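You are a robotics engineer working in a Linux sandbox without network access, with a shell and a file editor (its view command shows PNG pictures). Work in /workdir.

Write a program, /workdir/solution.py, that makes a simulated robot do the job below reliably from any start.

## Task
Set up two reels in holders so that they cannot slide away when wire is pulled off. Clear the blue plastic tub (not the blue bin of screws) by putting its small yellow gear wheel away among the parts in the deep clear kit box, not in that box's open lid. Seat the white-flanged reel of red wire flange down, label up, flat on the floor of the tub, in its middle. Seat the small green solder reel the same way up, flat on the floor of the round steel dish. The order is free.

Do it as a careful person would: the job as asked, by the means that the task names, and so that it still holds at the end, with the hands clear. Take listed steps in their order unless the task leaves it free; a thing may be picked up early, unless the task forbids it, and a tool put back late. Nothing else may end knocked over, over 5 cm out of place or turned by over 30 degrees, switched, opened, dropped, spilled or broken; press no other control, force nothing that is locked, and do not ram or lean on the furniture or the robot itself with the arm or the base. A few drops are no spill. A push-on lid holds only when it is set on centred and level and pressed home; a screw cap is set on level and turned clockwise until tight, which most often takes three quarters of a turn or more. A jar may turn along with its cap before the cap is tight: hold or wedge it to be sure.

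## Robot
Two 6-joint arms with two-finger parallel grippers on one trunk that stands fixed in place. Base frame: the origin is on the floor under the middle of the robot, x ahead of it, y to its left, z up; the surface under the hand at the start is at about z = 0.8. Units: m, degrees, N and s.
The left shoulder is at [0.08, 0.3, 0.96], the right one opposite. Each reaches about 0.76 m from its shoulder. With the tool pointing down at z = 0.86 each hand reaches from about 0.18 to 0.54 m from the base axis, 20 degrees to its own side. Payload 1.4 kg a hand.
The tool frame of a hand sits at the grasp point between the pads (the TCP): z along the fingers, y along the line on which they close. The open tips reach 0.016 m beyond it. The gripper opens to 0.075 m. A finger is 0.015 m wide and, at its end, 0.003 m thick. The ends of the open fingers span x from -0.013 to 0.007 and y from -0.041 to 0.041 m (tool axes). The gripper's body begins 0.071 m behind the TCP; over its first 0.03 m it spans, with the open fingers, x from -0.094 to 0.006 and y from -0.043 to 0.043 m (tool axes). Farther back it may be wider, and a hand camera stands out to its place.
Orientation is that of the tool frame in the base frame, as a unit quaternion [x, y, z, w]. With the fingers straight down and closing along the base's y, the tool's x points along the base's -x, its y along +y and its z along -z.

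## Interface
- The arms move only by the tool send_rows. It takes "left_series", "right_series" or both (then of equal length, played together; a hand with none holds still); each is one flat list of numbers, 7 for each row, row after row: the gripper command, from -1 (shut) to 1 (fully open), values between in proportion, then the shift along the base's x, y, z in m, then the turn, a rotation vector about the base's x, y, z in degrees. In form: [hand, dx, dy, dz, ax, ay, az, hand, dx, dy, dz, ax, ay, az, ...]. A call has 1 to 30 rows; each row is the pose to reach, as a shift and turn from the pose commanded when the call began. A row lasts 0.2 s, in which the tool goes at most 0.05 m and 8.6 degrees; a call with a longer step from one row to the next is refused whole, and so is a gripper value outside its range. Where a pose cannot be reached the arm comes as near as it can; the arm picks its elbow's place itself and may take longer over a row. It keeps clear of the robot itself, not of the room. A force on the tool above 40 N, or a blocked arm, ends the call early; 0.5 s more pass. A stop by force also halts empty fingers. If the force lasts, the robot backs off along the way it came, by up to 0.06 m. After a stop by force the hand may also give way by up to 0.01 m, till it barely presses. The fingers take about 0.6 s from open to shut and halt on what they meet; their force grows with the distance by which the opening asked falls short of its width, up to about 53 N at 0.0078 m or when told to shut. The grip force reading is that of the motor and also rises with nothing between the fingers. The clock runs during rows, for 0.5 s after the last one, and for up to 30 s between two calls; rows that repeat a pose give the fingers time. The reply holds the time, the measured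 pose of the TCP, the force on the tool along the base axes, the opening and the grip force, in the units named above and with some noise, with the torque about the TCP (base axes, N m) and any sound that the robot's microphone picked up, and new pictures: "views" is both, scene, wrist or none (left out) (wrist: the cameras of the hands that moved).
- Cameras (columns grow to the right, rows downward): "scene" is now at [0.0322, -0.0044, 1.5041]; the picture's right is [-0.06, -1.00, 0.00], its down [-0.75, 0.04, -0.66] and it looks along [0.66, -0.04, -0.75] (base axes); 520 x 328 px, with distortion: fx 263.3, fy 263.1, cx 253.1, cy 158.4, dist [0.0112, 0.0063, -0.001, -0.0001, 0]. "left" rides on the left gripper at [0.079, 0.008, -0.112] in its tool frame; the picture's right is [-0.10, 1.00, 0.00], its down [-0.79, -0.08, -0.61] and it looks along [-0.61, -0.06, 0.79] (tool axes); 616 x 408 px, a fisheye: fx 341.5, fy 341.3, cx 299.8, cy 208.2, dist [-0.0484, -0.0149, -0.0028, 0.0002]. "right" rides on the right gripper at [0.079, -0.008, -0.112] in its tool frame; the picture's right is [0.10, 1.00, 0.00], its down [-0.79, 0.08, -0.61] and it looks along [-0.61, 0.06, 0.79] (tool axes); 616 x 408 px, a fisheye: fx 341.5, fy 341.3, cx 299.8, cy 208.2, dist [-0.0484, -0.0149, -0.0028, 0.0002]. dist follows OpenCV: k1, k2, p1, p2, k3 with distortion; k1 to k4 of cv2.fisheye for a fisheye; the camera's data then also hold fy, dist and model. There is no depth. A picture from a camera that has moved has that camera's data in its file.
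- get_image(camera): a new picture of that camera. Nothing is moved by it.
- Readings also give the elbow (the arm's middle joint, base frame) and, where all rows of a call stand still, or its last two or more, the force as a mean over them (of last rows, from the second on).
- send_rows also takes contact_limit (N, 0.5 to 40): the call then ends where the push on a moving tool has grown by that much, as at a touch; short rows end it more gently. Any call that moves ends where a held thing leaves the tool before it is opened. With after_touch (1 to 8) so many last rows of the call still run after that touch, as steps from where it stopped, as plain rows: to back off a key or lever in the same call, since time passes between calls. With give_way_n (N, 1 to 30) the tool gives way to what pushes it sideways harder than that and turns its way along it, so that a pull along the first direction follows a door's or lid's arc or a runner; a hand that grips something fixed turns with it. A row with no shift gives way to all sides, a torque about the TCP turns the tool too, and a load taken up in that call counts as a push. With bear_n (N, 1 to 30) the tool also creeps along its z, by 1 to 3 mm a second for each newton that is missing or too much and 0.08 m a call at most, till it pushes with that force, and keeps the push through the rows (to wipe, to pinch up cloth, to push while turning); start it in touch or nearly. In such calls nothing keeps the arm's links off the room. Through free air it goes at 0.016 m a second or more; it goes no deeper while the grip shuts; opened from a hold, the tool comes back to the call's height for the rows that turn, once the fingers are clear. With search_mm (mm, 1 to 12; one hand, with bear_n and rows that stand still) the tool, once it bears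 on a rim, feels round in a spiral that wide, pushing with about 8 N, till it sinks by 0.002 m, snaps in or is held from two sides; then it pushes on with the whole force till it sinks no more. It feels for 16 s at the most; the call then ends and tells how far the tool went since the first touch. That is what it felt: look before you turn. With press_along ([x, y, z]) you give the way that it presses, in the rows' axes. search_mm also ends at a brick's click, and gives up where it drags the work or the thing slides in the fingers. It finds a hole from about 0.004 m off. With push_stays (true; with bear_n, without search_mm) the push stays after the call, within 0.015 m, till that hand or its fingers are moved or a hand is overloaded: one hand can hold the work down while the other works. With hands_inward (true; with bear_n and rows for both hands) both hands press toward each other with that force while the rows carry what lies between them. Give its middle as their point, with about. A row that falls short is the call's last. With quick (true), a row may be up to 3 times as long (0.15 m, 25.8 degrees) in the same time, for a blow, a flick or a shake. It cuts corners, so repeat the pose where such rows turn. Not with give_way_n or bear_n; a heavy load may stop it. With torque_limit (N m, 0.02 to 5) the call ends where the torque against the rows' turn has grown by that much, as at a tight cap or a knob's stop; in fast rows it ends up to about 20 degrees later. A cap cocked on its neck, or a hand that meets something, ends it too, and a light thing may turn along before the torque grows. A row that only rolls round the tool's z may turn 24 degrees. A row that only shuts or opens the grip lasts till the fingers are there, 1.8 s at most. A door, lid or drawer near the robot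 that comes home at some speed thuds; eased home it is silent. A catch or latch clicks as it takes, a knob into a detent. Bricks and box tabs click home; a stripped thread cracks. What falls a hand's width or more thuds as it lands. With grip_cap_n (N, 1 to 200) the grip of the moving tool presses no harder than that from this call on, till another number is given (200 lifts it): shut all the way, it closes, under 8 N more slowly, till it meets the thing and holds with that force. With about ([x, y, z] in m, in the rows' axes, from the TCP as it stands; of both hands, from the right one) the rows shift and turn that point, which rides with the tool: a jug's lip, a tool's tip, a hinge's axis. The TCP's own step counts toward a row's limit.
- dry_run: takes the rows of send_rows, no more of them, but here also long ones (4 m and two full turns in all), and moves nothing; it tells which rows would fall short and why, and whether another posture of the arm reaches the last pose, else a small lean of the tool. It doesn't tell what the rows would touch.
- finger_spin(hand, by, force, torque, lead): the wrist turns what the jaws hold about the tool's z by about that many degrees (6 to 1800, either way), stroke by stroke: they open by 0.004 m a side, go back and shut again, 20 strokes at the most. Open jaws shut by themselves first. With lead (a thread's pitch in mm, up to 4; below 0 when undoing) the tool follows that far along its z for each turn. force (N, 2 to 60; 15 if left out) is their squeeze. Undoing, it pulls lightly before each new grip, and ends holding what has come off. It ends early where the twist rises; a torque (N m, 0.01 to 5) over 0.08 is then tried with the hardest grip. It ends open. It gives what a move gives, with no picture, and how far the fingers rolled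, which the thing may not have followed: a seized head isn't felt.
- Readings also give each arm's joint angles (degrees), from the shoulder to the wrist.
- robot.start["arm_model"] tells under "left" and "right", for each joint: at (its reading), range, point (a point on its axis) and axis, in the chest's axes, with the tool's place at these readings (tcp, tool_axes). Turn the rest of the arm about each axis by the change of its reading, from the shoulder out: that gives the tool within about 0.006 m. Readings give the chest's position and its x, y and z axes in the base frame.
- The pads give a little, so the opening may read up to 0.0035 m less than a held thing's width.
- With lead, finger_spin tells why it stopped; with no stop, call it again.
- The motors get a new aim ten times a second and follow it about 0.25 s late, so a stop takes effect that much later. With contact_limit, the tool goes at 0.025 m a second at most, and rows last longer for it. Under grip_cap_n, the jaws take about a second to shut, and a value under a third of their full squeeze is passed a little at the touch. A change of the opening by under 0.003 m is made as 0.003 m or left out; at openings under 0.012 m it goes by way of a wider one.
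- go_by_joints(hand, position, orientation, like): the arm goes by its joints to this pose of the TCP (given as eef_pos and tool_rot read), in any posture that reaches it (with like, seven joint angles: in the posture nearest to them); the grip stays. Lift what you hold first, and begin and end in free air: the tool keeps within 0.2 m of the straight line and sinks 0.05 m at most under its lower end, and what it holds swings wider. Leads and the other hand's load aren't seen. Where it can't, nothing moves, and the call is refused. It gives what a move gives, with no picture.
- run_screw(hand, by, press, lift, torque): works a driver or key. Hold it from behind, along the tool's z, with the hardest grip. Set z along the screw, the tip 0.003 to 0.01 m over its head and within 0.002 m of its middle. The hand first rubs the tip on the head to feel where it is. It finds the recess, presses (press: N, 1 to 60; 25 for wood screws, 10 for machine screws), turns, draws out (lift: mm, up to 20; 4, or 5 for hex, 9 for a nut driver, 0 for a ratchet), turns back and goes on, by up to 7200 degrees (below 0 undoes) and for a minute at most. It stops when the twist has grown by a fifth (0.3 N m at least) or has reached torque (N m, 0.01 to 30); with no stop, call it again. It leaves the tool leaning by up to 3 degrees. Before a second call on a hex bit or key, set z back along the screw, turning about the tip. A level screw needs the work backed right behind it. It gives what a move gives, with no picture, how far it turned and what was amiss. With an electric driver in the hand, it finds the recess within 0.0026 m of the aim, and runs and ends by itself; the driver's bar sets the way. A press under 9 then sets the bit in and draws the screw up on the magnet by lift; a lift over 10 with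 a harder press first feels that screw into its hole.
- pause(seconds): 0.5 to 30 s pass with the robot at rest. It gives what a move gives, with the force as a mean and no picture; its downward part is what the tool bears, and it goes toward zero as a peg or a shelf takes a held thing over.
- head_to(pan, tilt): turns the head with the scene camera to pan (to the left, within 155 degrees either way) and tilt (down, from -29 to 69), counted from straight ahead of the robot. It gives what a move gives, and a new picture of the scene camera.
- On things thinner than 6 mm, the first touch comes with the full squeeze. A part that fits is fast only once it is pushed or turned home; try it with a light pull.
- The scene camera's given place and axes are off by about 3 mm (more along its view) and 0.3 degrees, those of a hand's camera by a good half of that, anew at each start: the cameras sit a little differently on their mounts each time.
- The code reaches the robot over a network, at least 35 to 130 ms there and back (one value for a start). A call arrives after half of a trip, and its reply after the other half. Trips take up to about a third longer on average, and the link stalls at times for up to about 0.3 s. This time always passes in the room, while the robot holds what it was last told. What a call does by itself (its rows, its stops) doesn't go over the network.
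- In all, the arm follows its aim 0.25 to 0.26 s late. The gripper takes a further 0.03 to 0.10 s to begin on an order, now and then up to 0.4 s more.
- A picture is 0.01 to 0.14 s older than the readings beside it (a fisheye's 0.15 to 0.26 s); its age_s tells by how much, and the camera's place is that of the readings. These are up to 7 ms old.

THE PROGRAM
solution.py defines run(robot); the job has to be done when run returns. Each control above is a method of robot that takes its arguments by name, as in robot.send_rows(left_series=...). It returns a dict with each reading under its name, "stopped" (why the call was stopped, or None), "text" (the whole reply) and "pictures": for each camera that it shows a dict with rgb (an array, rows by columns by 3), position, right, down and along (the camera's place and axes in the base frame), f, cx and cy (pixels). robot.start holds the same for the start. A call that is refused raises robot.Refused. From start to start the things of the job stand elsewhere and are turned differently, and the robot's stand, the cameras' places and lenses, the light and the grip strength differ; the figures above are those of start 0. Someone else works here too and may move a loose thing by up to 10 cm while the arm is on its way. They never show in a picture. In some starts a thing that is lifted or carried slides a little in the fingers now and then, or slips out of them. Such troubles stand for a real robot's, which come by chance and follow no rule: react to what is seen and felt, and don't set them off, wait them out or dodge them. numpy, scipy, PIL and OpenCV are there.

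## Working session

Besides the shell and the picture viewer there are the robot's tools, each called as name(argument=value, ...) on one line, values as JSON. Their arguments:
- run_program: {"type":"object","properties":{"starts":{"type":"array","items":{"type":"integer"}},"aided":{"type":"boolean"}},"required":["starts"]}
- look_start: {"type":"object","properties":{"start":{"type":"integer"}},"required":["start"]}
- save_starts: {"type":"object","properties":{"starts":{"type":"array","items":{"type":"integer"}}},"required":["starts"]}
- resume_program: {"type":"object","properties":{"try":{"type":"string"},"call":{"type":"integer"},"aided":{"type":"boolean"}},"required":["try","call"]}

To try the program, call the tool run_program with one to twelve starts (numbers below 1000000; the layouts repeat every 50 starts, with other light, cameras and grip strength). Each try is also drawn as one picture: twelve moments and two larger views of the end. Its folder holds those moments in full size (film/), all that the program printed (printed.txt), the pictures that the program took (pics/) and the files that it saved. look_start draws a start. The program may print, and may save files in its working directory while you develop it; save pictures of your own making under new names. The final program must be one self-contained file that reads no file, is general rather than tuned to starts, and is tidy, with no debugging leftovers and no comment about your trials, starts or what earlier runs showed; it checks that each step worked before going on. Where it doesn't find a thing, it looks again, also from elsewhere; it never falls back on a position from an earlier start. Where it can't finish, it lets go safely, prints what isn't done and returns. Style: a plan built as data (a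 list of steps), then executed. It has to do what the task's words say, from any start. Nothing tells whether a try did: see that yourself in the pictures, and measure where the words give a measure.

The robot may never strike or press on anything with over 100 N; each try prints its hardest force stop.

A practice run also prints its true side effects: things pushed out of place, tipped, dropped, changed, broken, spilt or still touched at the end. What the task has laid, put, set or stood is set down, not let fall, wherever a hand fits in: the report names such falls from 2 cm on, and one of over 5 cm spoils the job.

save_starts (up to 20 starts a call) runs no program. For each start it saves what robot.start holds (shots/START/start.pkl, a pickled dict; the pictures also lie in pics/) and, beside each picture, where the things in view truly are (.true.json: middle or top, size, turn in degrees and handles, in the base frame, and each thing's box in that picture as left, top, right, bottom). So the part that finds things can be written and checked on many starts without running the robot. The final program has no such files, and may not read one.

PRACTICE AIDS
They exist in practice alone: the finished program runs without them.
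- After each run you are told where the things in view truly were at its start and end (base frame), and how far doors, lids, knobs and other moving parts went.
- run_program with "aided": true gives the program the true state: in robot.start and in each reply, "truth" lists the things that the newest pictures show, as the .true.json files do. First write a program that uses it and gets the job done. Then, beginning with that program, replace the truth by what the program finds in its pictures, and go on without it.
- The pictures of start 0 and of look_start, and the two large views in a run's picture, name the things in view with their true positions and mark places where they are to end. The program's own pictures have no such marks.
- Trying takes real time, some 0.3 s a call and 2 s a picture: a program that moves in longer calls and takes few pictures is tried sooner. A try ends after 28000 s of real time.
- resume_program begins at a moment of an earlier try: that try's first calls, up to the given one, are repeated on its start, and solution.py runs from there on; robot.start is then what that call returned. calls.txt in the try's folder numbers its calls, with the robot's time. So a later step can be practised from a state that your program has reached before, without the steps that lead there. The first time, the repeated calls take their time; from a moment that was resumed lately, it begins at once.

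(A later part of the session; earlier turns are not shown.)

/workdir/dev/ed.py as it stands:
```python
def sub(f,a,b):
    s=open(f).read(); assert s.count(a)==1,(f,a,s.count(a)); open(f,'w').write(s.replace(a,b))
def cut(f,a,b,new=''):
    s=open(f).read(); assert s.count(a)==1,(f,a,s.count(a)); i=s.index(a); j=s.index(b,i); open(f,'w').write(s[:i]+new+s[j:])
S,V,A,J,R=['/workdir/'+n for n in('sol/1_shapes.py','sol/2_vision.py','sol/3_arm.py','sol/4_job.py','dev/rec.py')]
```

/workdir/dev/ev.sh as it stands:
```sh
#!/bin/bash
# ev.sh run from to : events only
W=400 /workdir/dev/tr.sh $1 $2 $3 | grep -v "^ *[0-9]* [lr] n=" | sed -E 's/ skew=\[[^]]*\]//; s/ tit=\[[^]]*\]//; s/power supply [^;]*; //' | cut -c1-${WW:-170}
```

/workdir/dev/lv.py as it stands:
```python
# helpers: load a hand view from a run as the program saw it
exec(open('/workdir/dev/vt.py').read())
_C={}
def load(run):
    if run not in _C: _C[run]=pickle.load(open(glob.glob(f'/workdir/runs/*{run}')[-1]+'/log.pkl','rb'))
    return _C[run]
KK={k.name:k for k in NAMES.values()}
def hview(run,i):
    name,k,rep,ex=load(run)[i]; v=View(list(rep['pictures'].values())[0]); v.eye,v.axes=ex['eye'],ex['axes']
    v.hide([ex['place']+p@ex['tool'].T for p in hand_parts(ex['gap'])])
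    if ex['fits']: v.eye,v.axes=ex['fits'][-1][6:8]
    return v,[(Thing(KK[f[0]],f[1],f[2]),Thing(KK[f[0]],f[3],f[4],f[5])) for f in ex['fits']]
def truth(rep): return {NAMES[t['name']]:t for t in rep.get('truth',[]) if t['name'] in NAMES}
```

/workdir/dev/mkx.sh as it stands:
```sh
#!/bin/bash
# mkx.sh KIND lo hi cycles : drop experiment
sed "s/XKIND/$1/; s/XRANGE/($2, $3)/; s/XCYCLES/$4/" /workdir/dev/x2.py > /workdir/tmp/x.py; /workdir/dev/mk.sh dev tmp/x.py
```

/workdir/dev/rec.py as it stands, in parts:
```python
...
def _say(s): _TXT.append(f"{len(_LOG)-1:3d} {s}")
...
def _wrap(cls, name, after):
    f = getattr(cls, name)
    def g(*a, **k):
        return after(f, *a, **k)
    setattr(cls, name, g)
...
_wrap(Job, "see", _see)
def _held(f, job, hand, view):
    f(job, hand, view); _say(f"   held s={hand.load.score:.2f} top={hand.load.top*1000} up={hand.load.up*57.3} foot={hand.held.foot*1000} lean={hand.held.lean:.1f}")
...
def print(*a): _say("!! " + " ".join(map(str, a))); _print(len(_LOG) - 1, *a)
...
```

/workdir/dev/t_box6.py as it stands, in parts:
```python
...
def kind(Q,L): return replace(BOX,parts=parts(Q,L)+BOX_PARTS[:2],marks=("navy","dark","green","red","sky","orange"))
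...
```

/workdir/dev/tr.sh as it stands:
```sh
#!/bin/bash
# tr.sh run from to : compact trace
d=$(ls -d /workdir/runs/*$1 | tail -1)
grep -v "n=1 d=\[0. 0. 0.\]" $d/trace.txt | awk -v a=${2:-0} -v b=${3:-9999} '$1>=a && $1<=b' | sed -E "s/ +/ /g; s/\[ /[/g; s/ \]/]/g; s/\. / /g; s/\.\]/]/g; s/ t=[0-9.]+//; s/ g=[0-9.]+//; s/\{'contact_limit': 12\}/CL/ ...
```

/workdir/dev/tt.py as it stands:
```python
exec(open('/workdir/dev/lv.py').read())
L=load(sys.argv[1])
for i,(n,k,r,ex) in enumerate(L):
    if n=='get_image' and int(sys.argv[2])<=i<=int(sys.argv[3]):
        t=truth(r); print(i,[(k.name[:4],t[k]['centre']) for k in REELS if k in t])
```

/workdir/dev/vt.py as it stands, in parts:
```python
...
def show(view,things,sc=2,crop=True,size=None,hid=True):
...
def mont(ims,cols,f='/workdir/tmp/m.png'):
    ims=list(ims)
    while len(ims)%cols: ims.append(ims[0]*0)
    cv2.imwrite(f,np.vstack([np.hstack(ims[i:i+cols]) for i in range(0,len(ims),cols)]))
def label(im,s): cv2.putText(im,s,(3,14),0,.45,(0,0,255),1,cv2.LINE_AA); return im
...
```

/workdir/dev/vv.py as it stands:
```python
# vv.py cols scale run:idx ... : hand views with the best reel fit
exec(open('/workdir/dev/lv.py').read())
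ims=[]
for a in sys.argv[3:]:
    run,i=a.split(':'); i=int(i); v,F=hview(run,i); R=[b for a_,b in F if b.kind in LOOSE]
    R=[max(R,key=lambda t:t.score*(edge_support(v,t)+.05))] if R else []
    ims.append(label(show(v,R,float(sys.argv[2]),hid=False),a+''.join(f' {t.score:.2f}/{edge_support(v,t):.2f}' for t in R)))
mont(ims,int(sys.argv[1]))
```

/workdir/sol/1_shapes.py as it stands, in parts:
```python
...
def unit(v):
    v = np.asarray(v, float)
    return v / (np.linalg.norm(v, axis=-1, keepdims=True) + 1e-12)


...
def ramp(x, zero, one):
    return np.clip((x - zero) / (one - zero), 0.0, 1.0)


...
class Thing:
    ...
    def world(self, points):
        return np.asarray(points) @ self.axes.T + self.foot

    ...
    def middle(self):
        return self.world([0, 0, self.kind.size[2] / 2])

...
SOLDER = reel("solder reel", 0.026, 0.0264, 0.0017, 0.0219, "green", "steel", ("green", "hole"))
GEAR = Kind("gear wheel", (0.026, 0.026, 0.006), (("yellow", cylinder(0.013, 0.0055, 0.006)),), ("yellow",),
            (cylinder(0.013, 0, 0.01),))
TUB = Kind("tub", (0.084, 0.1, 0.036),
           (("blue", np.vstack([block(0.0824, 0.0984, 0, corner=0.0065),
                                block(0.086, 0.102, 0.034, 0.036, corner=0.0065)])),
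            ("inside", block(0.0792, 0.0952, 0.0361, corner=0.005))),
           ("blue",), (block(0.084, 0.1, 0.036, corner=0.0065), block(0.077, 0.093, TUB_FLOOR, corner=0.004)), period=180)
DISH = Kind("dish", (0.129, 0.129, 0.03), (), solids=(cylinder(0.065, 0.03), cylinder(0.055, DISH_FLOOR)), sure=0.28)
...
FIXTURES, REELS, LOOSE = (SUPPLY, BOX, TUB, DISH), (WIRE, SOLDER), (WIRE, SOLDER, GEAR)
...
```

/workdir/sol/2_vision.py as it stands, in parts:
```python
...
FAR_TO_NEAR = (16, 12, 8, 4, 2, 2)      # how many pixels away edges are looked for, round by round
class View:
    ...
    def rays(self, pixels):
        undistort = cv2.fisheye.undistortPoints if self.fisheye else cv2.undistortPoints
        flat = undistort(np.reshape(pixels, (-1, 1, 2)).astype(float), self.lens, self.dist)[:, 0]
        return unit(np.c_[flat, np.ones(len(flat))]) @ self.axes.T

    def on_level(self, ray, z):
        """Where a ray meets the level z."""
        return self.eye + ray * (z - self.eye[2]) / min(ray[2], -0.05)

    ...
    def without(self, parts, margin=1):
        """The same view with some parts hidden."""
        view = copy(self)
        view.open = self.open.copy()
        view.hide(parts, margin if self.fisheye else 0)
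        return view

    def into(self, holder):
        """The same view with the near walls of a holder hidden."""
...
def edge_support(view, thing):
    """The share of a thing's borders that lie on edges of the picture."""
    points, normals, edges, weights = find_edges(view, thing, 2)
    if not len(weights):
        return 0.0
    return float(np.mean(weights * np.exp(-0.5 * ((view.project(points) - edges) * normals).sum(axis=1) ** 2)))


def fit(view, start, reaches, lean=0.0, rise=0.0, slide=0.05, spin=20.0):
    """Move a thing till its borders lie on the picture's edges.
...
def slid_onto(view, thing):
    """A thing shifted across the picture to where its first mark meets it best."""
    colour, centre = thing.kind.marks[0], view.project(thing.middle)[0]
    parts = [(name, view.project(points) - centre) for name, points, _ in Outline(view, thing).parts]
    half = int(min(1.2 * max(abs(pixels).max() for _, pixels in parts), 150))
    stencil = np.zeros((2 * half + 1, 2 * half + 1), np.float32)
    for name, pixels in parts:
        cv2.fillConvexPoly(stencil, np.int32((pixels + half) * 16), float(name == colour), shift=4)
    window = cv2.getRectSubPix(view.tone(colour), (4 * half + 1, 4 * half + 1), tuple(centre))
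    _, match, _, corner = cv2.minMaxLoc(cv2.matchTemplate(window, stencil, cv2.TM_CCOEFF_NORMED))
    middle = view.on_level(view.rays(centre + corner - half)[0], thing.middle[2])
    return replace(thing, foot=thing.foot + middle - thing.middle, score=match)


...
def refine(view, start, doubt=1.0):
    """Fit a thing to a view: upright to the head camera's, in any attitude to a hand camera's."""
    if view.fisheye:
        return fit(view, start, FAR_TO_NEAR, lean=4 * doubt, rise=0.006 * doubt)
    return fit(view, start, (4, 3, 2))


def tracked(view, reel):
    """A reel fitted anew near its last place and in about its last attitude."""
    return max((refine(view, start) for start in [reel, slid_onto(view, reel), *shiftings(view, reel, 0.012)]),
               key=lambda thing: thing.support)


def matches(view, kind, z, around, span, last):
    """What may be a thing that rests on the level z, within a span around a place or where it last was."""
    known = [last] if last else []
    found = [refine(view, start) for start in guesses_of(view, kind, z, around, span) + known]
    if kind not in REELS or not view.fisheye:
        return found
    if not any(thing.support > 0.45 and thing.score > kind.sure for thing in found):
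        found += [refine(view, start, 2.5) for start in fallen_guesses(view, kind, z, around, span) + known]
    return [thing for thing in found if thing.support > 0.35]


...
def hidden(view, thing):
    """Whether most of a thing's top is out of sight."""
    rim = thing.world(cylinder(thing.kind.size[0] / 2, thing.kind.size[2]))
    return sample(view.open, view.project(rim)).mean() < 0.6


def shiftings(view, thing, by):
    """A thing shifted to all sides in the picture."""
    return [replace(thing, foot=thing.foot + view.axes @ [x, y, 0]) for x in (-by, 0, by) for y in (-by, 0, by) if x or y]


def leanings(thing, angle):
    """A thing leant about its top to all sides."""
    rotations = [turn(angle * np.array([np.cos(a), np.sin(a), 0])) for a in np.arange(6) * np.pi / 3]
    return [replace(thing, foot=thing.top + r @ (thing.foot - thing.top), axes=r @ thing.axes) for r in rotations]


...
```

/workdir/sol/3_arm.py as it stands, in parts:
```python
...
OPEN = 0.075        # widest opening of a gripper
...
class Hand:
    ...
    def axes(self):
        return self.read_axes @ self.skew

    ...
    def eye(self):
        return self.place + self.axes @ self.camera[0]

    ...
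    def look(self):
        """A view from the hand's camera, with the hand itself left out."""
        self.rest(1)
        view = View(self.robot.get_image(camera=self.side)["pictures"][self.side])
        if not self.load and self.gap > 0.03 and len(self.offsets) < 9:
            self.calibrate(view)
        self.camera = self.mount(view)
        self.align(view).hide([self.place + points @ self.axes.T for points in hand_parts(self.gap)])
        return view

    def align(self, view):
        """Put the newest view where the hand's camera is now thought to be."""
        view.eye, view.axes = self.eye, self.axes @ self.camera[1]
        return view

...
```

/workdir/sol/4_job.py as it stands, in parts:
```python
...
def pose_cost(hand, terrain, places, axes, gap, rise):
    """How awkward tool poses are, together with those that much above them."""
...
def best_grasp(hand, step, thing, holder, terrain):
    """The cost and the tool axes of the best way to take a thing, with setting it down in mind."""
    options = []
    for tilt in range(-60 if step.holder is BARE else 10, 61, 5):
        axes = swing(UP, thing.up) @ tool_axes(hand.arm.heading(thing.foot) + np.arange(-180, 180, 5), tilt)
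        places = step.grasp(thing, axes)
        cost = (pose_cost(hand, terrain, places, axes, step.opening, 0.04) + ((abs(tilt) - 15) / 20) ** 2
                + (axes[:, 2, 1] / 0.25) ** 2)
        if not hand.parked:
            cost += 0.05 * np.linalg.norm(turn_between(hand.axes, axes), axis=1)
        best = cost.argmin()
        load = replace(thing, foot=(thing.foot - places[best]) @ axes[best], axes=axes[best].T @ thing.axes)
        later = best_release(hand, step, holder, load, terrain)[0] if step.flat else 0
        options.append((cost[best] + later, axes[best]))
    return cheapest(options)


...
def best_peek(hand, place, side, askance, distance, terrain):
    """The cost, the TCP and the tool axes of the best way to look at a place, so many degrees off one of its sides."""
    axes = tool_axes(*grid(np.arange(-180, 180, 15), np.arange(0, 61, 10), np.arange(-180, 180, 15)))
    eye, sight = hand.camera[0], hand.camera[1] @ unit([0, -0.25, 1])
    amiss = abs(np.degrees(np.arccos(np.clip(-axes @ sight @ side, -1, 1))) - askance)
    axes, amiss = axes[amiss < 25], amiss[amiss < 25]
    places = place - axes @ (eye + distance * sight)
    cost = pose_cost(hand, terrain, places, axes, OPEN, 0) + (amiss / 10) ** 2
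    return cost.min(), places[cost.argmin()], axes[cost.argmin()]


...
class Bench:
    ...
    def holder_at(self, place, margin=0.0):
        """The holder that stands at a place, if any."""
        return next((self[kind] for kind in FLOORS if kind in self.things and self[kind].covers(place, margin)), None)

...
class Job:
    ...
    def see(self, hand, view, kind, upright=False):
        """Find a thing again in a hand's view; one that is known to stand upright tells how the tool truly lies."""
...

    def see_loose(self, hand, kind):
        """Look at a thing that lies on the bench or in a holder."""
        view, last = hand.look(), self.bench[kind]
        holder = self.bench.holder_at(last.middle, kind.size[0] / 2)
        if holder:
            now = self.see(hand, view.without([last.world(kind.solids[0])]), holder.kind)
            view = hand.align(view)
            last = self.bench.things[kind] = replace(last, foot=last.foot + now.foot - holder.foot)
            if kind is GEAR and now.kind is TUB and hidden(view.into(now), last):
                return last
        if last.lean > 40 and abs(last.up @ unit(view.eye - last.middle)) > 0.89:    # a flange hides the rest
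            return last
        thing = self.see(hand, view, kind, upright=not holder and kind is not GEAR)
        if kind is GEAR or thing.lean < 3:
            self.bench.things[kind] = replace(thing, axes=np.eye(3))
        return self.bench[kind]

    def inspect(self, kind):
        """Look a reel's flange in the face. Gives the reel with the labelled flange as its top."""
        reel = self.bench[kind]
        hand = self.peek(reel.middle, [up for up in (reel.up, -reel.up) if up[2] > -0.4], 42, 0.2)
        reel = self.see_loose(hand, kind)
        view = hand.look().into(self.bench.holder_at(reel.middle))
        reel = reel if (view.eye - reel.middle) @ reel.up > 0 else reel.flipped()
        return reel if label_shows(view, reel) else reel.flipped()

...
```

```bash
cd /workdir && ls runs | tail -8; for s in 18 19 24; do echo "== $s"; cat runs/022_start$s/printed.txt | head -30; done; dev/ev.sh 022_start18 40 130 | cut -c1-220
```

```text
021_start28
021_start29
021_start30
021_start31
021_start32
022_start18
022_start19
022_start24
== 18
37 DROP 61 mm off, foot [439.1 159.3 855. ]
39 solder reel in the dish, try 1: the solder reel slipped out of the fingers
62 solder reel in the dish, try 2: the solder reel doesn't show in the right hand's camera
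86 solder reel in the dish, try 3: the solder reel doesn't show in the right hand's camera
110 solder reel in the dish, try 4: the solder reel doesn't show in the right hand's camera
146 solder reel in the dish, try 5: the dish doesn't show in the right hand's camera
157 CYCLE 0 ["the dish doesn't show in the right hand's camera"]
== 19
34 DROP 53 mm off, foot [484.9 191.8 853.4]
36 solder reel in the dish, try 1: the solder reel slipped out of the fingers
86 solder reel in the dish, try 2: the dish doesn't show in the left hand's camera
130 solder reel in the dish, try 3: the dish doesn't show in the left hand's camera
175 solder reel in the dish, try 4: the dish doesn't show in the left hand's camera
219 solder reel in the dish, try 5: the dish doesn't show in the left hand's camera
234 CYCLE 0 ["the dish doesn't show in the left hand's camera"]
== 24
34 DROP 37 mm off, foot [368.6 198.1 852.3]
36 solder reel in the dish, try 1: the solder reel slipped out of the fingers
71 solder reel in the dish, try 2: the dish doesn't show in the right hand's camera
109 solder reel in the dish, try 3: the dish doesn't show in the right hand's camera
142 solder reel in the dish, try 4: the dish doesn't show in the right hand's camera
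174 solder reel in the dish, try 5: the dish doesn't show in the right hand's camera
185 CYCLE 0 ["the dish doesn't show in the right hand's camera"]
 51 SURVEY kit box [719.8 -84.9 800] 0.68; tub [484.7 -77.7 800] 0.81; dish [439 223 800] 0.52; wire reel [337 -162 800] 0.73; gear wheel [483.9 -77.9 804] 0.84
 51 == search
 51 == peek
 54 == search
 54 == peek
 58 == set_right
 58 == inspect
 58 == peek
 62 !! solder reel in the dish, try 2: the solder reel doesn't show in the right hand's camera
 76 SURVEY kit box [721.3 -84.4 800] 0.70; tub [484.9 -78.1 800] 0.82; dish [439 223 800] 0.48; wire reel [336.8 -162 800] 0.72; gear wheel [483.8 -78.6 804] 0.83
 76 == search
 76 == peek
 79 == search
 79 == peek
 82 == set_right
 82 == inspect
 82 == peek
 86 !! solder reel in the dish, try 3: the solder reel doesn't show in the right hand's camera
100 SURVEY kit box [720.7 -84.7 800] 0.68; tub [485.1 -78.3 800] 0.83; dish [437 223 800] 0.48; wire reel [337.2 -161.9 800] 0.72; gear wheel [482.9 -77.7 804] 0.86
100 == search
100 == peek
103 == search
103 == peek
106 == set_right
106 == inspect
106 == peek
110 !! solder reel in the dish, try 4: the solder reel doesn't show in the right hand's camera
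124 SURVEY kit box [720.9 -84.4 800] 0.69; tub [484.9 -78.1 800] 0.82; dish [439 223 800] 0.51; wire reel [337.1 -162 800] 0.73; gear wheel [483.7 -77.3 804] 0.84
124 == search
124 == peek
127 == search
127 == peek
130 == set_right
130 == inspect
130 == peek
```

```bash
cd /workdir && cat dev/t_track.py; python3 dev/vv.py 2 1.3 022_start18:62 022_start18:86; python3 dev/tt.py 022_start18 40 100
```

```text
exec(open('/workdir/dev/lv.py').read())
ims=[]
for run,i0,i,dish in (('022_start24',65,71,(.379,.185,.814)),('022_start19',61,70,(.529,.173,.7916)),('022_start19',61,86,(.53,.174,.7916)),('022_start18',58,62,None),('022_start18',82,86,None),('022_start24',58,65,(.379,.185,.814))):
    v0,F=hview(run,i0); last=max([b for a,b in F if b.kind is SOLDER],key=lambda t:t.score*(edge_support(v0,t)+.05))
    v,F=hview(run,i); v=v.into(dish and Thing(DISH,np.array(dish))); t0=time.time(); t=tracked(v,last)
    print(run,i,(t.middle-last.middle)*1000,f'{t.score:.2f}/{t.support:.2f} turned {np.degrees(np.arccos(t.up@last.up)):.0f} off-axis {np.degrees(np.arccos(abs(t.up@unit(v.eye-t.middle)))):.0f} {time.time()-t0:.1f}s')
    ims.append(show(v,[t],1.5,size=(420,300)))
mont(ims,3)
54 [('wire', [0.334, -0.164, 0.822]), ('sold', [0.435, 0.121, 0.826])]
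58 [('wire', [0.334, -0.164, 0.822]), ('sold', [0.435, 0.121, 0.826])]
62 [('wire', [0.334, -0.164, 0.822]), ('sold', [0.435, 0.121, 0.826])]
79 [('wire', [0.334, -0.164, 0.822]), ('sold', [0.435, 0.121, 0.826])]
82 [('wire', [0.334, -0.164, 0.822]), ('sold', [0.435, 0.121, 0.826])]
86 [('wire', [0.334, -0.164, 0.822]), ('sold', [0.435, 0.121, 0.826])]
```

View /workdir/tmp/m.png

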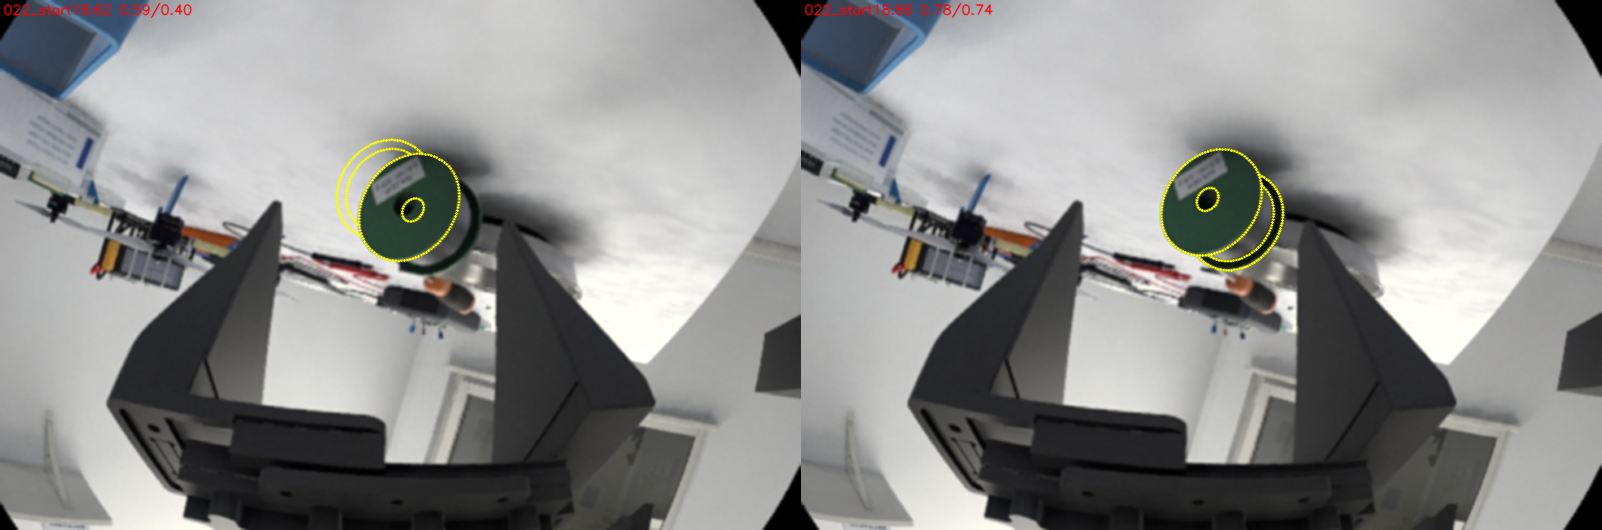

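```bash
cd /workdir && cat > /tmp/a.py <<'E'
exec(open('/workdir/dev/lv.py').read())
ims=[]
for i in (54,58,62):
    v,F=hview('022_start18',i); R=[b for a,b in F if b.kind is SOLDER]
    t=truth(load('022_start18')[i][2]).get(SOLDER); print(i, {k:t[k] for k in t if k!='box'} if t else None)
    print(' eye',v.eye*1000)
    for b in sorted(R,key=lambda t:-t.score*(edge_support(v,t)+.05))[:4]: print('  ',b.middle*1000,b.up*100,f'{b.score:.2f}/{edge_support(v,b):.2f}')
    R=[max(R,key=lambda t:t.score*(edge_support(v,t)+.05))] if R else []
    ims.append(label(show(v,R,1.3,hid=False),str(i)))
mont(ims,2,'/workdir/tmp/m2.png')
E
python3 /tmp/a.py
```

```text
54 {'name': 'solder reel', 'centre': [0.435, 0.121, 0.826], 'size': [0.052, 0.052, 0.027], 'yaw': 4.0, 'tilt': 90, 'foot_top_z': [0.79, 0.862]}
 eye [ 254.1  -40.7 1020.9]
   [432.4 144.9 840.6] [-5.1 99.8  3.8] 0.72/0.81
   [433.3 145.7 839.7] [-4.6 99.8  3.4] 0.73/0.80
   [432.2 144.7 840.9] [-5.5 99.8  3.7] 0.73/0.79
   [432.6 145.  840.4] [-5.2 99.8  3.6] 0.73/0.80
58 {'name': 'solder reel', 'centre': [0.435, 0.121, 0.826], 'size': [0.052, 0.052, 0.027], 'yaw': 4.0, 'tilt': 90, 'foot_top_z': [0.79, 0.862]}
 eye [ 310.9  218.2 1020.7]
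   [433.1 116.  822.3] [-3.2 99.9  2.5] 0.86/0.81
   [433.  116.1 822.3] [-3.2 99.9  2.6] 0.86/0.81
   [433.2 116.  822.2] [-3.2 99.9  2.7] 0.86/0.80
   [433.1 116.  822.3] [-3.  99.9  3. ] 0.86/0.80
62 {'name': 'solder reel', 'centre': [0.435, 0.121, 0.826], 'size': [0.052, 0.052, 0.027], 'yaw': 4.0, 'tilt': 90, 'foot_top_z': [0.79, 0.862]}
 eye [320.8 -37.8 888.3]
   [437.3 131.5 843.2] [-88.4 -27.9  37.4] 0.59/0.40
   [441.  170.1 843.9] [-17.2  97.5  13.9] 0.70/0.31
   [451.1 162.8 836.2] [-35.9 -83.2  42.3] 0.62/0.32
   [450.6 158.8 840.6] [55.2 83.3  3.1] 0.61/0.30
```

```bash
cd /workdir && cat > /tmp/a.py <<'E'
exec(open('/workdir/dev/lv.py').read())
for i in (82,86,110):
    v,F=hview('022_start18',i); R=[b for a,b in F if b.kind is SOLDER]
    print(i,' eye',v.eye*1000, len(R))
    for b in sorted(R,key=lambda t:-t.score*(edge_support(v,t)+.05))[:4]: print('  ',b.middle*1000,b.up*100,f'{b.score:.2f}/{edge_support(v,b):.2f}')
    print('  starts'); 
    for a,b in F[:40:4]: print('     ',a.kind.name,a.middle*1000,a.up*100,'->',b.middle*1000,b.up*100)
E
python3 /tmp/a.py; W=200 dev/tr.sh 022_start18 76 87
```

```text
82  eye [ 316.1  183.3 1016.7] 17
   [434.  116.2 823.5] [-3.7 99.9  2.4] 0.76/0.77
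   [434.1 116.1 823.3] [-3.7 99.9  2.5] 0.76/0.75
   [434.1 116.2 823.4] [-3.3 99.9  2.8] 0.76/0.75
   [434.2 116.1 823.3] [-3.3 99.9  2.7] 0.76/0.74
  starts
      solder reel [440.6 123.3 813.2] [  0.   0. 100.] -> [438.1 112.5 813.3] [-0.6  3.1 99.9]
      solder reel [434.4 115.9 822. ] [-37.5   0.   92.7] -> [436.4 117.6 816.4] [-45.3   0.6  89.1]
      solder reel [432.6 117.5 827.7] [-70.7   0.   70.7] -> [437.1 117.2 819.3] [-63.3   5.2  77.2]
      solder reel [434.8 115.8 822. ] [-37.5   0.   92.7] -> [435.8 117.6 817. ] [-45.5   1.   89. ]
      solder reel [432.7 116.8 827.7] [-70.7   0.   70.7] -> [436.5 117.2 820.5] [-63.6   6.1  76.9]
86  eye [320.7 -37.1 891.5] 10
   [428.4 139.  847.2] [-5.3 99.7  5.5] 0.78/0.74
   [428.6 139.2 847.1] [  5.  -99.8  -4.9] 0.77/0.73
   [448.4 157.8 835.7] [-37.  -82.8  42.1] 0.63/0.38
   [438.  132.6 842.6] [-87.5 -27.7  39.7] 0.60/0.40
  starts
      solder reel [434.  116.2 823.5] [-3.7 99.9  2.4] -> [442.9 114.3 820.9] [ -0.2 100.   -1. ]
      solder reel [453.8 167.  840. ] [50.  86.6  0. ] -> [450.8 159.2 839.4] [56.3 82.6  2.8]
      solder reel [433.2 146.  843.1] [ -0.  -92.7  37.5] -> [428.6 139.2 847.1] [  5.  -99.8  -4.9]
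110  eye [321.  -38.8 889.4] 10
   [427.6 138.  847.6] [-5.9 99.6  6.6] 0.77/0.73
   [437.6 132.3 842.9] [-87.6 -29.1  38.6] 0.59/0.40
   [449.1 160.  836.5] [-36.3 -83.8  40.7] 0.60/0.35
   [448.9 156.6 840.4] [55.5 83.1  2.6] 0.61/0.31
  starts
      solder reel [434.6 116.3 822.7] [-3.7 99.9  3.1] -> [445.4 117.5 820.2] [ -1.7 100.    0.5]
      solder reel [451.6 163.7 840. ] [50.  86.6  0. ] -> [448.9 156.6 840.4] [55.5 83.1  2.6]
      solder reel [439.4 153.9 843.1] [-65.6 -65.6  37.5] -> [433.7 143.4 844.4] [-51.9 -75.1  40.9]
 76 SURVEY power supply [563.6 -418.2 800] 0.85; kit box [721.3 -84.4 800] 0.70; tub [484.9 -78.1 800] 0.82; dish [439 223 800] 0.48; wire reel [336.8 -162 800] 0.72; gear wheel [483.8 -78.6 804] 0.83
 76 == search
 76 == peek
 77 l n=14 d=[133.2 -289.1 -97.8] w=[-0.2 -0.1 -49.6] err=[-0.9 2.5 3.8] at=[394.9 130 922.2] F=[-3.6 2.5 -0.7] gap=75.0 
 79 == search
 79 == peek
 80 l n=3 d=[2.4 -1.9 -4] w=[-0 0.3 -0.6] err=[0.5 -0.3 -0.1] at=[397.8 127.7 918.1] F=[-4.1 1.9 -0.9] gap=75.0 
 82 == set_right
 82 == inspect
 82 == peek
 83 l n=14 d=[-137.6 292.3 101.6] w=[0 -0.1 49.9] err=[0.2 -2.8 -2.1] at=[260.4 417.1 1017.7] F=[-2.6 -2.6 -3.3] gap=75.0 
 84 r n=21 d=[134.5 494.1 -160.4] w=[0.6 -42.8 75.3] err=[1.6 -1.2 9.4] at=[396.2 76.3 877.7] F=[1 -0.3 2.2] gap=75.0 
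 86 !! solder reel in the dish, try 3: the solder reel doesn't show in the right hand's camera
 87 r n=1 d=[0 0 6] w=[0 0 0] err=[-1.2 -1.4 -7.3] at=[395 74.9 876.4] F=[-1.6 -1.9 -0.1] gap=75.0 
```

```bash
cd /workdir && cat > /tmp/e.py <<'E'
exec(open('/workdir/dev/ed.py').read())
sub(V,"""    middle = view.on_level(view.rays(centre + corner - half)[0], thing.middle[2])
""","""    middle = view.eye + view.rays(centre + corner - half)[0] * np.linalg.norm(thing.middle - view.eye)
""")
sub(V,"""    return max((refine(view, start) for start in [reel, slid_onto(view, reel), *shiftings(view, reel, 0.012)]),
               key=lambda thing: thing.support)
""","""    slid = slid_onto(view, slid_onto(view, reel))
    return max([refine(view, start) for start in [reel, slid, *shiftings(view, reel, 0.012)]]
               + [refine(view, start, 2.5) for start in [slid, *leanings(slid, 15)]], key=lambda thing: thing.support)
""")
E
python3 /tmp/e.py; python3 dev/t_track.py; cat dev/t_fall2.py | head -40
```

```text
022_start24 71 [-0.5 -0.1  0.6] 0.38/0.40 turned 1 off-axis 66 0.7s
022_start19 70 [ 0.  -1.   0.1] 0.95/0.62 turned 1 off-axis 15 0.6s
022_start19 86 [ 0.2 -0.7  1.3] 0.92/0.57 turned 7 off-axis 11 0.5s
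022_start18 62 [-5.2 22.1 25.4] 0.77/0.75 turned 3 off-axis 38 0.6s
022_start18 86 [-5.5 23.  23.6] 0.78/0.74 turned 2 off-axis 37 0.6s
022_start24 65 [-0.6 -6.4  0.4] 0.54/0.63 turned 0 off-axis 55 0.7s
exec(open('/workdir/dev/lv.py').read())
ims=[[],[],[],[]]
for i in (190,198,219,227,230):
    v,f=hview('012_start4',i)
    c=v.project(np.array([.377,.08,.838]))[0]
    r,g,b=cv2.split(v.rgb)
    L=[v.tone('green')*1000+50, v.share('green')*255, (g-(r+b)/2)/(v.grey+.05)*800+50, (v.tone('green')-0.35*v.grey)*500+140]
    for k,l in enumerate(L):
        ims[k].append(cv2.resize(cv2.getRectSubPix(np.clip(l,0,255).astype(np.uint8),(150,150),tuple(map(float,c))),None,fx=1.6,fy=1.6))
mont(sum(ims,[]),5)
```

View /workdir/tmp/m.png

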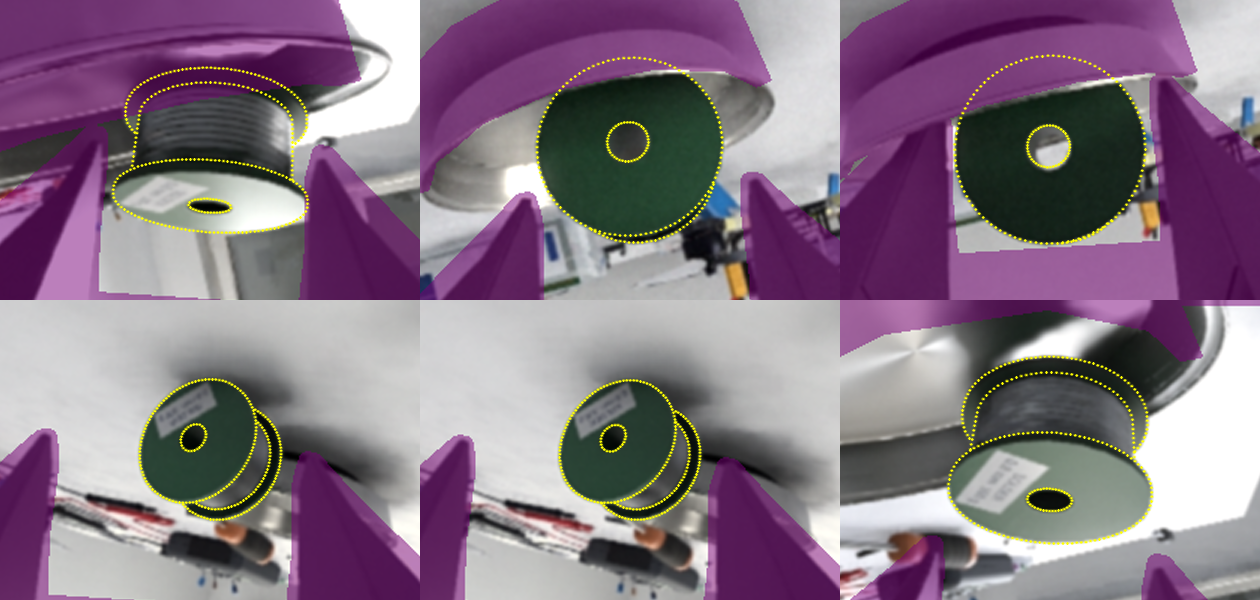

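```bash
cd /workdir && cat > /tmp/e.py <<'E'
exec(open('/workdir/dev/ed.py').read())
cut(V,"def tracked(view, reel):","def matches(",'''def tracked(view, reel):
    """A reel fitted anew near its last place and in about its last attitude."""
    slid = slid_onto(view, slid_onto(view, reel))
    starts = [reel, slid, *shiftings(view, reel, 0.012)]
    if abs(reel.up @ unit(view.eye - reel.middle)) > 0.89:      # a flange hides the rest, and with it the attitude
        found = [fit(view, start, FAR_TO_NEAR, lean=0.5, rise=0.006) for start in starts]
    else:
        found = [refine(view, start) for start in starts] + [refine(view, start, 2.5) for start in leanings(slid, 15)]
    return max(found, key=lambda thing: thing.support)


''')
cut(J,"    def see_loose(self, hand, kind):","    def inspect(",'''    def see_fallen(self, view, kind, holder):
        """Follow a reel that leans or lies, and with it its holder, which may not show from low down."""
        last = self.bench[kind]
        reel = tracked(view.into(holder), last)
        if reel.support < 0.35:
            return False
        self.bench.things[kind] = reel
        if holder:
            self.bench.things[holder.kind] = replace(holder, foot=holder.foot + reel.middle - last.middle)
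        return True

    def see_loose(self, hand, kind):
        """Look at a thing that lies on the bench or in a holder."""
        view, last = hand.look(), self.bench[kind]
        holder = self.bench.holder_at(last.middle, kind.size[0] / 2)
        if kind in REELS and last.lean > 10 and self.see_fallen(view, kind, holder):
            return self.bench[kind]
        if holder:
            now = self.see(hand, view.without([last.world(kind.solids[0])]), holder.kind)
            view = hand.align(view)
            last = self.bench.things[kind] = replace(last, foot=last.foot + now.foot - holder.foot)
            if kind is GEAR and now.kind is TUB and hidden(view.into(now), last):
                return last
        thing = self.see(hand, view, kind, upright=not holder and kind is not GEAR)
        if kind is GEAR or thing.lean < 3:
            self.bench.things[kind] = replace(thing, axes=np.eye(3))
        return self.bench[kind]

''')
sub(J,"""                + (axes[:, 2, 1] / 0.25) ** 2)
""","""                + (axes[:, 2, 1] / 0.25) ** 2 + ((1 + axes[:, 2, 2]) / 0.4) ** 2)
""")
sub(J,"""    cost = pose_cost(hand, terrain, places, axes, OPEN, 0) + (amiss / 10) ** 2
""","""    cost = pose_cost(hand, terrain, places, axes, OPEN, 0) + (amiss / 10) ** 2 + 3 * ramp((axes @ sight)[:, 2], -0.6, -0.2)
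""")
sub(R,"def _held(",'''def _fallen(f, job, view, kind, holder):
    last = job.bench.things[kind]; ok = f(job, view, kind, holder); t = job.bench.things[kind]
    _say(f"   fallen {ok} s={t.score:.2f}/{t.support:.2f} mid={t.middle*1000} moved={(t.middle-last.middle)*1000} up={t.up*100}"); return ok
_wrap(Job, "see_fallen", _fallen)
def _held(''')
E
python3 /tmp/e.py; python3 dev/t_track.py; dev/mkx.sh SOLDER 0.035 0.075 3
```

```text
022_start24 71 [-0.5 -0.1  0.6] 0.38/0.40 turned 1 off-axis 66 0.7s
022_start19 70 [ 0.1 -1.1  0.2] 0.96/0.61 turned 0 off-axis 15 0.4s
022_start19 86 [ 0.4 -0.6 -0. ] 0.92/0.56 turned 0 off-axis 5 0.3s
022_start18 62 [-5.2 22.1 25.4] 0.77/0.75 turned 3 off-axis 38 0.7s
022_start18 86 [-5.5 23.  23.6] 0.78/0.74 turned 2 off-axis 37 0.6s
022_start24 65 [-0.6 -6.4  0.4] 0.54/0.63 turned 0 off-axis 55 0.7s
1655 solution.py
```

run_program(starts=[18,19,24], aided=true)

```text
start 18: the program ran to its end; ended at 506 s after 484 calls; force stops 0; side effects: none; picture: runs/023_start18/film.png
truly, at the start (base frame, m): gear wheel middle [0.48, -0.08, 0.809], turned -180.0 degrees; deep kit box middle [0.714, -0.085, 0.827], turned 157.0 degrees; wire reel middle [0.334, -0.164, 0.822], turned 80.0 degrees; plastic cell tub middle [0.48, -0.08, 0.818], turned -180.0 degrees; solder reel middle [0.351, 0.073, 0.813], turned -4.0 degrees; dish top [0.433, 0.222, 0.814], turned -15.0 degrees; steel parts dish middle [0.433, 0.222, 0.815], turned -15.0 degrees; marker pen middle [0.33, -0.41, 0.809], turned -100.0 degrees; voltage knob middle [0.483, -0.427, 0.884], turned to 0.0 degrees (shut 0.0, open 270.0); supply power button middle [0.54, -0.346, 0.829], slid to -0.0 (shut 0.0, open 0.003); cross screwdriver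 middle [0.558, 0.385, 0.815], turned -87.0 degrees; bench power supply middle [0.561, -0.42, 0.864], turned -120.0 degrees; hex key middle [0.607, 0.455, 0.802], turned -100.0 degrees; masking tape middle [0.4, -0.57, 0.812], turned -180.0 degrees; deep kit box catch middle [0.601, -0.084, 0.854], turned to 90.0 degrees (shut 0.0, open 90.0); servo plug middle [0.616, -0.088, 0.857], turned 167.0 degrees
truly, at the end (base frame, m): gear wheel middle [0.48, -0.08, 0.809], turned -180.0 degrees; deep kit box middle [0.714, -0.085, 0.827], turned 157.0 degrees; wire reel middle [0.334, -0.164, 0.822], turned 80.0 degrees; plastic cell tub middle [0.48, -0.08, 0.818], turned -180.0 degrees; solder reel middle [0.433, 0.224, 0.827], turned 25.0 degrees; dish top [0.433, 0.222, 0.814], turned -15.0 degrees; marker pen middle [0.33, -0.41, 0.809], turned -100.0 degrees; voltage knob middle [0.483, -0.427, 0.884], turned to 0.0 degrees (shut 0.0, open 270.0); masking tape middle [0.4, -0.57, 0.812], turned -180.0 degrees; output button middle [0.521, -0.379, 0.829], slid to -0.0 (shut 0.0, open 0.003); steel parts dish middle [0.433, 0.222, 0.815], turned -15.0 degrees; bench power supply middle [0.561, -0.42, 0.864], turned -120.0 degrees; supply power button middle [0.54, -0.346, 0.829], slid to -0.0 (shut 0.0, open 0.003); cross screwdriver middle [0.558, 0.385, 0.815], turned -87.0 degrees; wire offcut middle [0.382, -0.715, 0.802], turned -80.0 degrees; hex key middle [0.607, 0.455, 0.802], turned -100.0 degrees
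truly, parts that move: voltage knob turns from 0 (shut) to 270 (open) degrees: 0 at the start, 0 to 0 on the way, 0 at the end; supply power button slides from 0 (shut) to 3 (open) mm: -0 at the start, -0 to -0 on the way, -0 at the end; deep kit box catch turns from 0 (shut) to 90 (open) degrees: 90 at the start, 90 to 90 on the way, 90 at the end; servo horn turns from -90 (shut) to 90 (open) degrees: -0 at the start, -0 to -0 on the way, -0 at the end; deep kit box catch turns from 0 (shut) to 90 (open) degrees: 90 at the start, 90 to 90 on the way, 90 at the end; deep kit box catch turns from 0 (shut) to 90 (open) degrees: 90 at the start, 90 to 90 on the way, 90 at the end; drone motor turns from 0 (shut) to 360 (open) degrees: -0 at the start, -0 to -0 on the way, -0 at the end; output button slides from 0 (shut) to 3 (open) mm: -0 at the start, -0 to -0 on the way, -0 at the end
37 DROP 48 mm off, foot [401.6 187.3 851.3]
39 solder reel in the dish, try 1: the solder reel slipped out of the fingers
113 CYCLE 0 ok
142 DROP 74 mm off, foot [410.5 156.1 851.2]
144 solder reel in the dish, try 1: the solder reel slipped out of the fingers
305 CYCLE 1 ok
334 DROP 61 mm off, foot [387.9 184.8 852.6]
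336 solder reel in the dish, try 1: the solder reel slipped out of the fingers
484 CYCLE 2 ok

start 19: the program ran to its end; ended at 789 s after 736 calls; force stops 0; side effects: none; picture: runs/023_start19/film.png
truly, at the start (base frame, m): gear wheel middle [0.53, -0.08, 0.809], turned -180.0 degrees; deep kit box middle [0.764, -0.085, 0.827], turned 157.0 degrees; wire reel middle [0.355, -0.234, 0.822], turned 94.0 degrees; plastic cell tub middle [0.53, -0.08, 0.818], turned -180.0 degrees; solder reel middle [0.409, 0.228, 0.813], turned -174.0 degrees; dish top [0.53, 0.171, 0.814], turned -76.0 degrees; marker pen middle [0.38, -0.41, 0.809], turned -100.0 degrees; voltage knob middle [0.533, -0.427, 0.884], turned to 0.0 degrees (shut 0.0, open 270.0); steel parts dish middle [0.53, 0.171, 0.815], turned -76.0 degrees; output button middle [0.571, -0.379, 0.829], slid to -0.0 (shut 0.0, open 0.003); supply power button middle [0.59, -0.346, 0.829], slid to -0.0 (shut 0.0, open 0.003); cross screwdriver middle [0.608, 0.385, 0.815], turned -87.0 degrees; bench power supply middle [0.611, -0.42, 0.864], turned -120.0 degrees; masking tape middle [0.45, -0.57, 0.812], turned -180.0 degrees; hex key middle [0.657, 0.455, 0.802], turned -100.0 degrees; deep kit box catch middle [0.651, -0.084, 0.854], turned to 90.0 degrees (shut 0.0, open 90.0)
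truly, at the end (base frame, m): gear wheel middle [0.53, -0.08, 0.809], turned -180.0 degrees; deep kit box middle [0.764, -0.085, 0.827], turned 157.0 degrees; wire reel middle [0.355, -0.234, 0.822], turned 94.0 degrees; plastic cell tub middle [0.53, -0.08, 0.818], turned -180.0 degrees; solder reel middle [0.53, 0.173, 0.827], turned 64.0 degrees; dish top [0.53, 0.172, 0.814], turned -75.0 degrees; marker pen middle [0.38, -0.41, 0.809], turned -100.0 degrees; voltage knob middle [0.533, -0.427, 0.884], turned to 0.0 degrees (shut 0.0, open 270.0); masking tape middle [0.45, -0.57, 0.812], turned -180.0 degrees; output button middle [0.571, -0.379, 0.829], slid to -0.0 (shut 0.0, open 0.003); supply power button middle [0.59, -0.346, 0.829], slid to -0.0 (shut 0.0, open 0.003); bench power supply middle [0.611, -0.42, 0.864], turned -120.0 degrees; wire offcut middle [0.432, -0.715, 0.802], turned -80.0 degrees; cross screwdriver middle [0.608, 0.385, 0.815], turned -87.0 degrees; steel parts dish middle [0.53, 0.172, 0.815], turned -75.0 degrees; hex key middle [0.657, 0.455, 0.802], turned -100.0 degrees
truly, parts that move: voltage knob turns from 0 (shut) to 270 (open) degrees: 0 at the start, 0 to 0 on the way, 0 at the end; output button slides from 0 (shut) to 3 (open) mm: -0 at the start, -0 to -0 on the way, -0 at the end; supply power button slides from 0 (shut) to 3 (open) mm: -0 at the start, -0 to -0 on the way, -0 at the end; deep kit box catch turns from 0 (shut) to 90 (open) degrees: 90 at the start, 90 to 90 on the way, 90 at the end; drone motor turns from 0 (shut) to 360 (open) degrees: -0 at the start, -0 to -0 on the way, -0 at the end; deep kit box catch turns from 0 (shut) to 90 (open) degrees: 90 at the start, 90 to 90 on the way, 90 at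 the end; deep kit box catch turns from 0 (shut) to 90 (open) degrees: 90 at the start, 90 to 90 on the way, 90 at the end; drone motor turns from 0 (shut) to 360 (open) degrees: -0 at the start, -0 to -0 on the way, -0 at the end
52 DROP 67 mm off, foot [467.6 165.4 853.6]
54 solder reel in the dish, try 1: the solder reel slipped out of the fingers
164 solder reel in the dish, try 2: the fingers don't go down around the solder reel
228 solder reel in the dish, try 3: the solder reel slipped out of the fingers
310 CYCLE 0 ok
340 DROP 50 mm off, foot [482.2 180.8 850.7]
342 solder reel in the dish, try 1: the solder reel slipped out of the fingers
555 CYCLE 1 ok
584 DROP 68 mm off, foot [466.9 158.9 849.9]
586 solder reel in the dish, try 1: the solder reel slipped out of the fingers
736 CYCLE 2 ok

start 24: the program ran to its end; ended at 458 s after 399 calls; force stops 0; side effects: none; picture: runs/023_start24/film.png
truly, at the start (base frame, m): gear wheel middle [0.48, -0.08, 0.809], turned -180.0 degrees; deep kit box middle [0.714, -0.085, 0.827], turned 157.0 degrees; wire reel middle [0.424, -0.251, 0.822], turned -124.0 degrees; plastic cell tub middle [0.48, -0.08, 0.818], turned -180.0 degrees; solder reel middle [0.367, 0.308, 0.813], turned 64.0 degrees; dish top [0.379, 0.159, 0.814], turned -150.0 degrees; marker pen middle [0.33, -0.41, 0.809], turned -100.0 degrees; voltage knob middle [0.483, -0.427, 0.884], turned to 0.0 degrees (shut 0.0, open 270.0); supply power button middle [0.54, -0.346, 0.829], slid to -0.0 (shut 0.0, open 0.003); steel parts dish middle [0.379, 0.159, 0.815], turned -150.0 degrees; cross screwdriver middle [0.558, 0.385, 0.815], turned -87.0 degrees; bench power supply middle [0.561, -0.42, 0.864], turned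 -120.0 degrees; hex key middle [0.607, 0.455, 0.802], turned -100.0 degrees; masking tape middle [0.4, -0.57, 0.812], turned -180.0 degrees; deep kit box catch middle [0.601, -0.084, 0.854], turned to 90.0 degrees (shut 0.0, open 90.0); servo plug middle [0.616, -0.088, 0.857], turned 167.0 degrees
truly, at the end (base frame, m): gear wheel middle [0.48, -0.08, 0.809], turned -180.0 degrees; deep kit box middle [0.714, -0.085, 0.827], turned 157.0 degrees; wire reel middle [0.424, -0.251, 0.822], turned -124.0 degrees; plastic cell tub middle [0.48, -0.08, 0.818], turned -180.0 degrees; solder reel middle [0.378, 0.167, 0.827], turned 131.0 degrees; dish top [0.379, 0.159, 0.814], turned -151.0 degrees; marker pen middle [0.33, -0.41, 0.809], turned -100.0 degrees; voltage knob middle [0.483, -0.427, 0.884], turned to 0.0 degrees (shut 0.0, open 270.0); masking tape middle [0.4, -0.57, 0.812], turned -180.0 degrees; output button middle [0.521, -0.379, 0.829], slid to -0.0 (shut 0.0, open 0.003); bench power supply middle [0.561, -0.42, 0.864], turned -120.0 degrees; supply power button middle [0.54, -0.346, 0.829], slid to -0.0 (shut 0.0, open 0.003); steel parts dish middle [0.379, 0.159, 0.815], turned -151.0 degrees; cross screwdriver middle [0.558, 0.385, 0.815], turned -87.0 degrees; wire offcut middle [0.382, -0.715, 0.802], turned -80.0 degrees; hex key middle [0.607, 0.455, 0.802], turned -100.0 degrees
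truly, parts that move: voltage knob turns from 0 (shut) to 270 (open) degrees: 0 at the start, 0 to 0 on the way, 0 at the end; supply power button slides from 0 (shut) to 3 (open) mm: -0 at the start, -0 to -0 on the way, -0 at the end; deep kit box catch turns from 0 (shut) to 90 (open) degrees: 90 at the start, 90 to 90 on the way, 90 at the end; servo horn turns from -90 (shut) to 90 (open) degrees: -0 at the start, -0 to -0 on the way, -0 at the end; output button slides from 0 (shut) to 3 (open) mm: -0 at the start, -0 to -0 on the way, -0 at the end; drone motor turns from 0 (shut) to 360 (open) degrees: -0 at the start, -0 to -0 on the way, -0 at the end; deep kit box catch turns from 0 (shut) to 90 (open) degrees: 90 at the start, 90 to 90 on the way, 90 at the end; deep kit box catch turns from 0 (shut) to 90 (open) degrees: 90 at the start, 90 to 90 on the way, 90 at the end
35 DROP 37 mm off, foot [379.6 201.5 852.8]
37 solder reel in the dish, try 1: the solder reel slipped out of the fingers
133 solder reel in the dish, try 2: the solder reel didn't come to rest in its place
157 CYCLE 0 ok
186 DROP 44 mm off, foot [370.1 198.3 850.3]
188 solder reel in the dish, try 1: the solder reel slipped out of the fingers
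265 CYCLE 1 ok
293 DROP 35 mm off, foot [393.  191.4 847.6]
295 solder reel in the dish, try 1: the solder reel slipped out of the fingers
374 solder reel in the dish, try 2: the solder reel didn't come to rest in its place
399 CYCLE 2 ok
```

```bash
cd /workdir; mkdir -p tmp/sol_023 && cp sol/* tmp/sol_023/; python3 - <<'E'
exec(open('/workdir/dev/lv.py').read())
ims=[]
for run,ends in (('023_start18',(113,305,484)),('023_start19',(310,555,736)),('023_start24',(157,265,399))):
    L=load(run)
    for e in ends:
        i=max(k for k in range(e+1) if L[k][0]=='get_image')
        v,F=hview(run,i); R=[b for a,b in F if b.kind is SOLDER]; R=[max(R,key=lambda t:t.score*(edge_support(v,t)+.05))]
        t=truth(L[i][2]); print(run,i,t[SOLDER]['centre'],t[SOLDER].get('tilt'),t[DISH]['centre'])
        ims.append(label(show(v,R,1.5,size=(330,260),hid=False),f'{run}:{i}'))
mont(ims,3)
E
dev/ev.sh 023_start24 100 135 | cut -c1-200
```

```text
023_start18 109 [0.434, 0.224, 0.827] 0 [0.433, 0.222, 0.815]
023_start18 301 [0.432, 0.225, 0.827] 0 [0.433, 0.222, 0.815]
023_start18 480 [0.433, 0.224, 0.827] 0 [0.433, 0.222, 0.815]
023_start19 306 [0.53, 0.171, 0.827] 0 [0.53, 0.171, 0.815]
023_start19 551 [0.534, 0.173, 0.827] 0 [0.53, 0.171, 0.815]
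023_start19 732 [0.53, 0.173, 0.827] 0 [0.53, 0.172, 0.815]
023_start24 155 [0.382, 0.165, 0.827] 0 [0.379, 0.159, 0.815]
023_start24 261 [0.379, 0.162, 0.827] 0 [0.379, 0.159, 0.815]
023_start24 396 [0.378, 0.167, 0.827] 0 [0.379, 0.159, 0.815]
105 held s=0.51 top=[-2.9 -0.5 -5.2] up=[-32 -0.2 -47.5] foot=[375.7 183.6 842.8] lean=0.1
105 see dish s=0.40/0.00 at=[373.2 174.3 808.4] moved=[-3 -9 0]
109 held s=0.50 top=[-3.1 -0.8 -5.2] up=[-31.7 -0.3 -47.7] foot=[372.5 174.3 840.7] lean=0.1
109 see dish s=0.46/0.00 at=[372.2 169.3 811.2] moved=[-1 -5 2.8]
113 held s=0.54 top=[-2.9 -0.6 -5.1] up=[-31.8 -0.3 -47.7] foot=[370.1 167 846.9] lean=0.3
113 see dish s=0.45/0.00 at=[373.2 170.3 811.2] moved=[1 1 0]
119 held s=0.48 top=[-2.7 -0.1 -5.4] up=[-31.9 -0.2 -47.6] foot=[371.7 167.4 835.7]
119 see dish s=0.43/0.00 at=[370.2 167.3 811.2] moved=[-3 -3 0]
122 held s=0.45 top=[-3.1 -0.6 -5.1] up=[-31.7 -0.3 -47.7] foot=[379.4 177.3 826.2] lean=2.8
122 see dish s=0.37/0.00 at=[371.2 166.3 808.4] moved=[1 -1 -2.8]
122 == let_go
131 == check
133 see dish s=0.48/0.00 at=[376.2 177.3 814] moved=[5 11 5.6]
133 see solder reel s=0.77/0.61 at=[379.4 182.1 826] moved=[-5 -6.2 -5.8] lean=6.1
133 !! solder reel in the dish, try 2: the solder reel didn't come to rest in its place
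```

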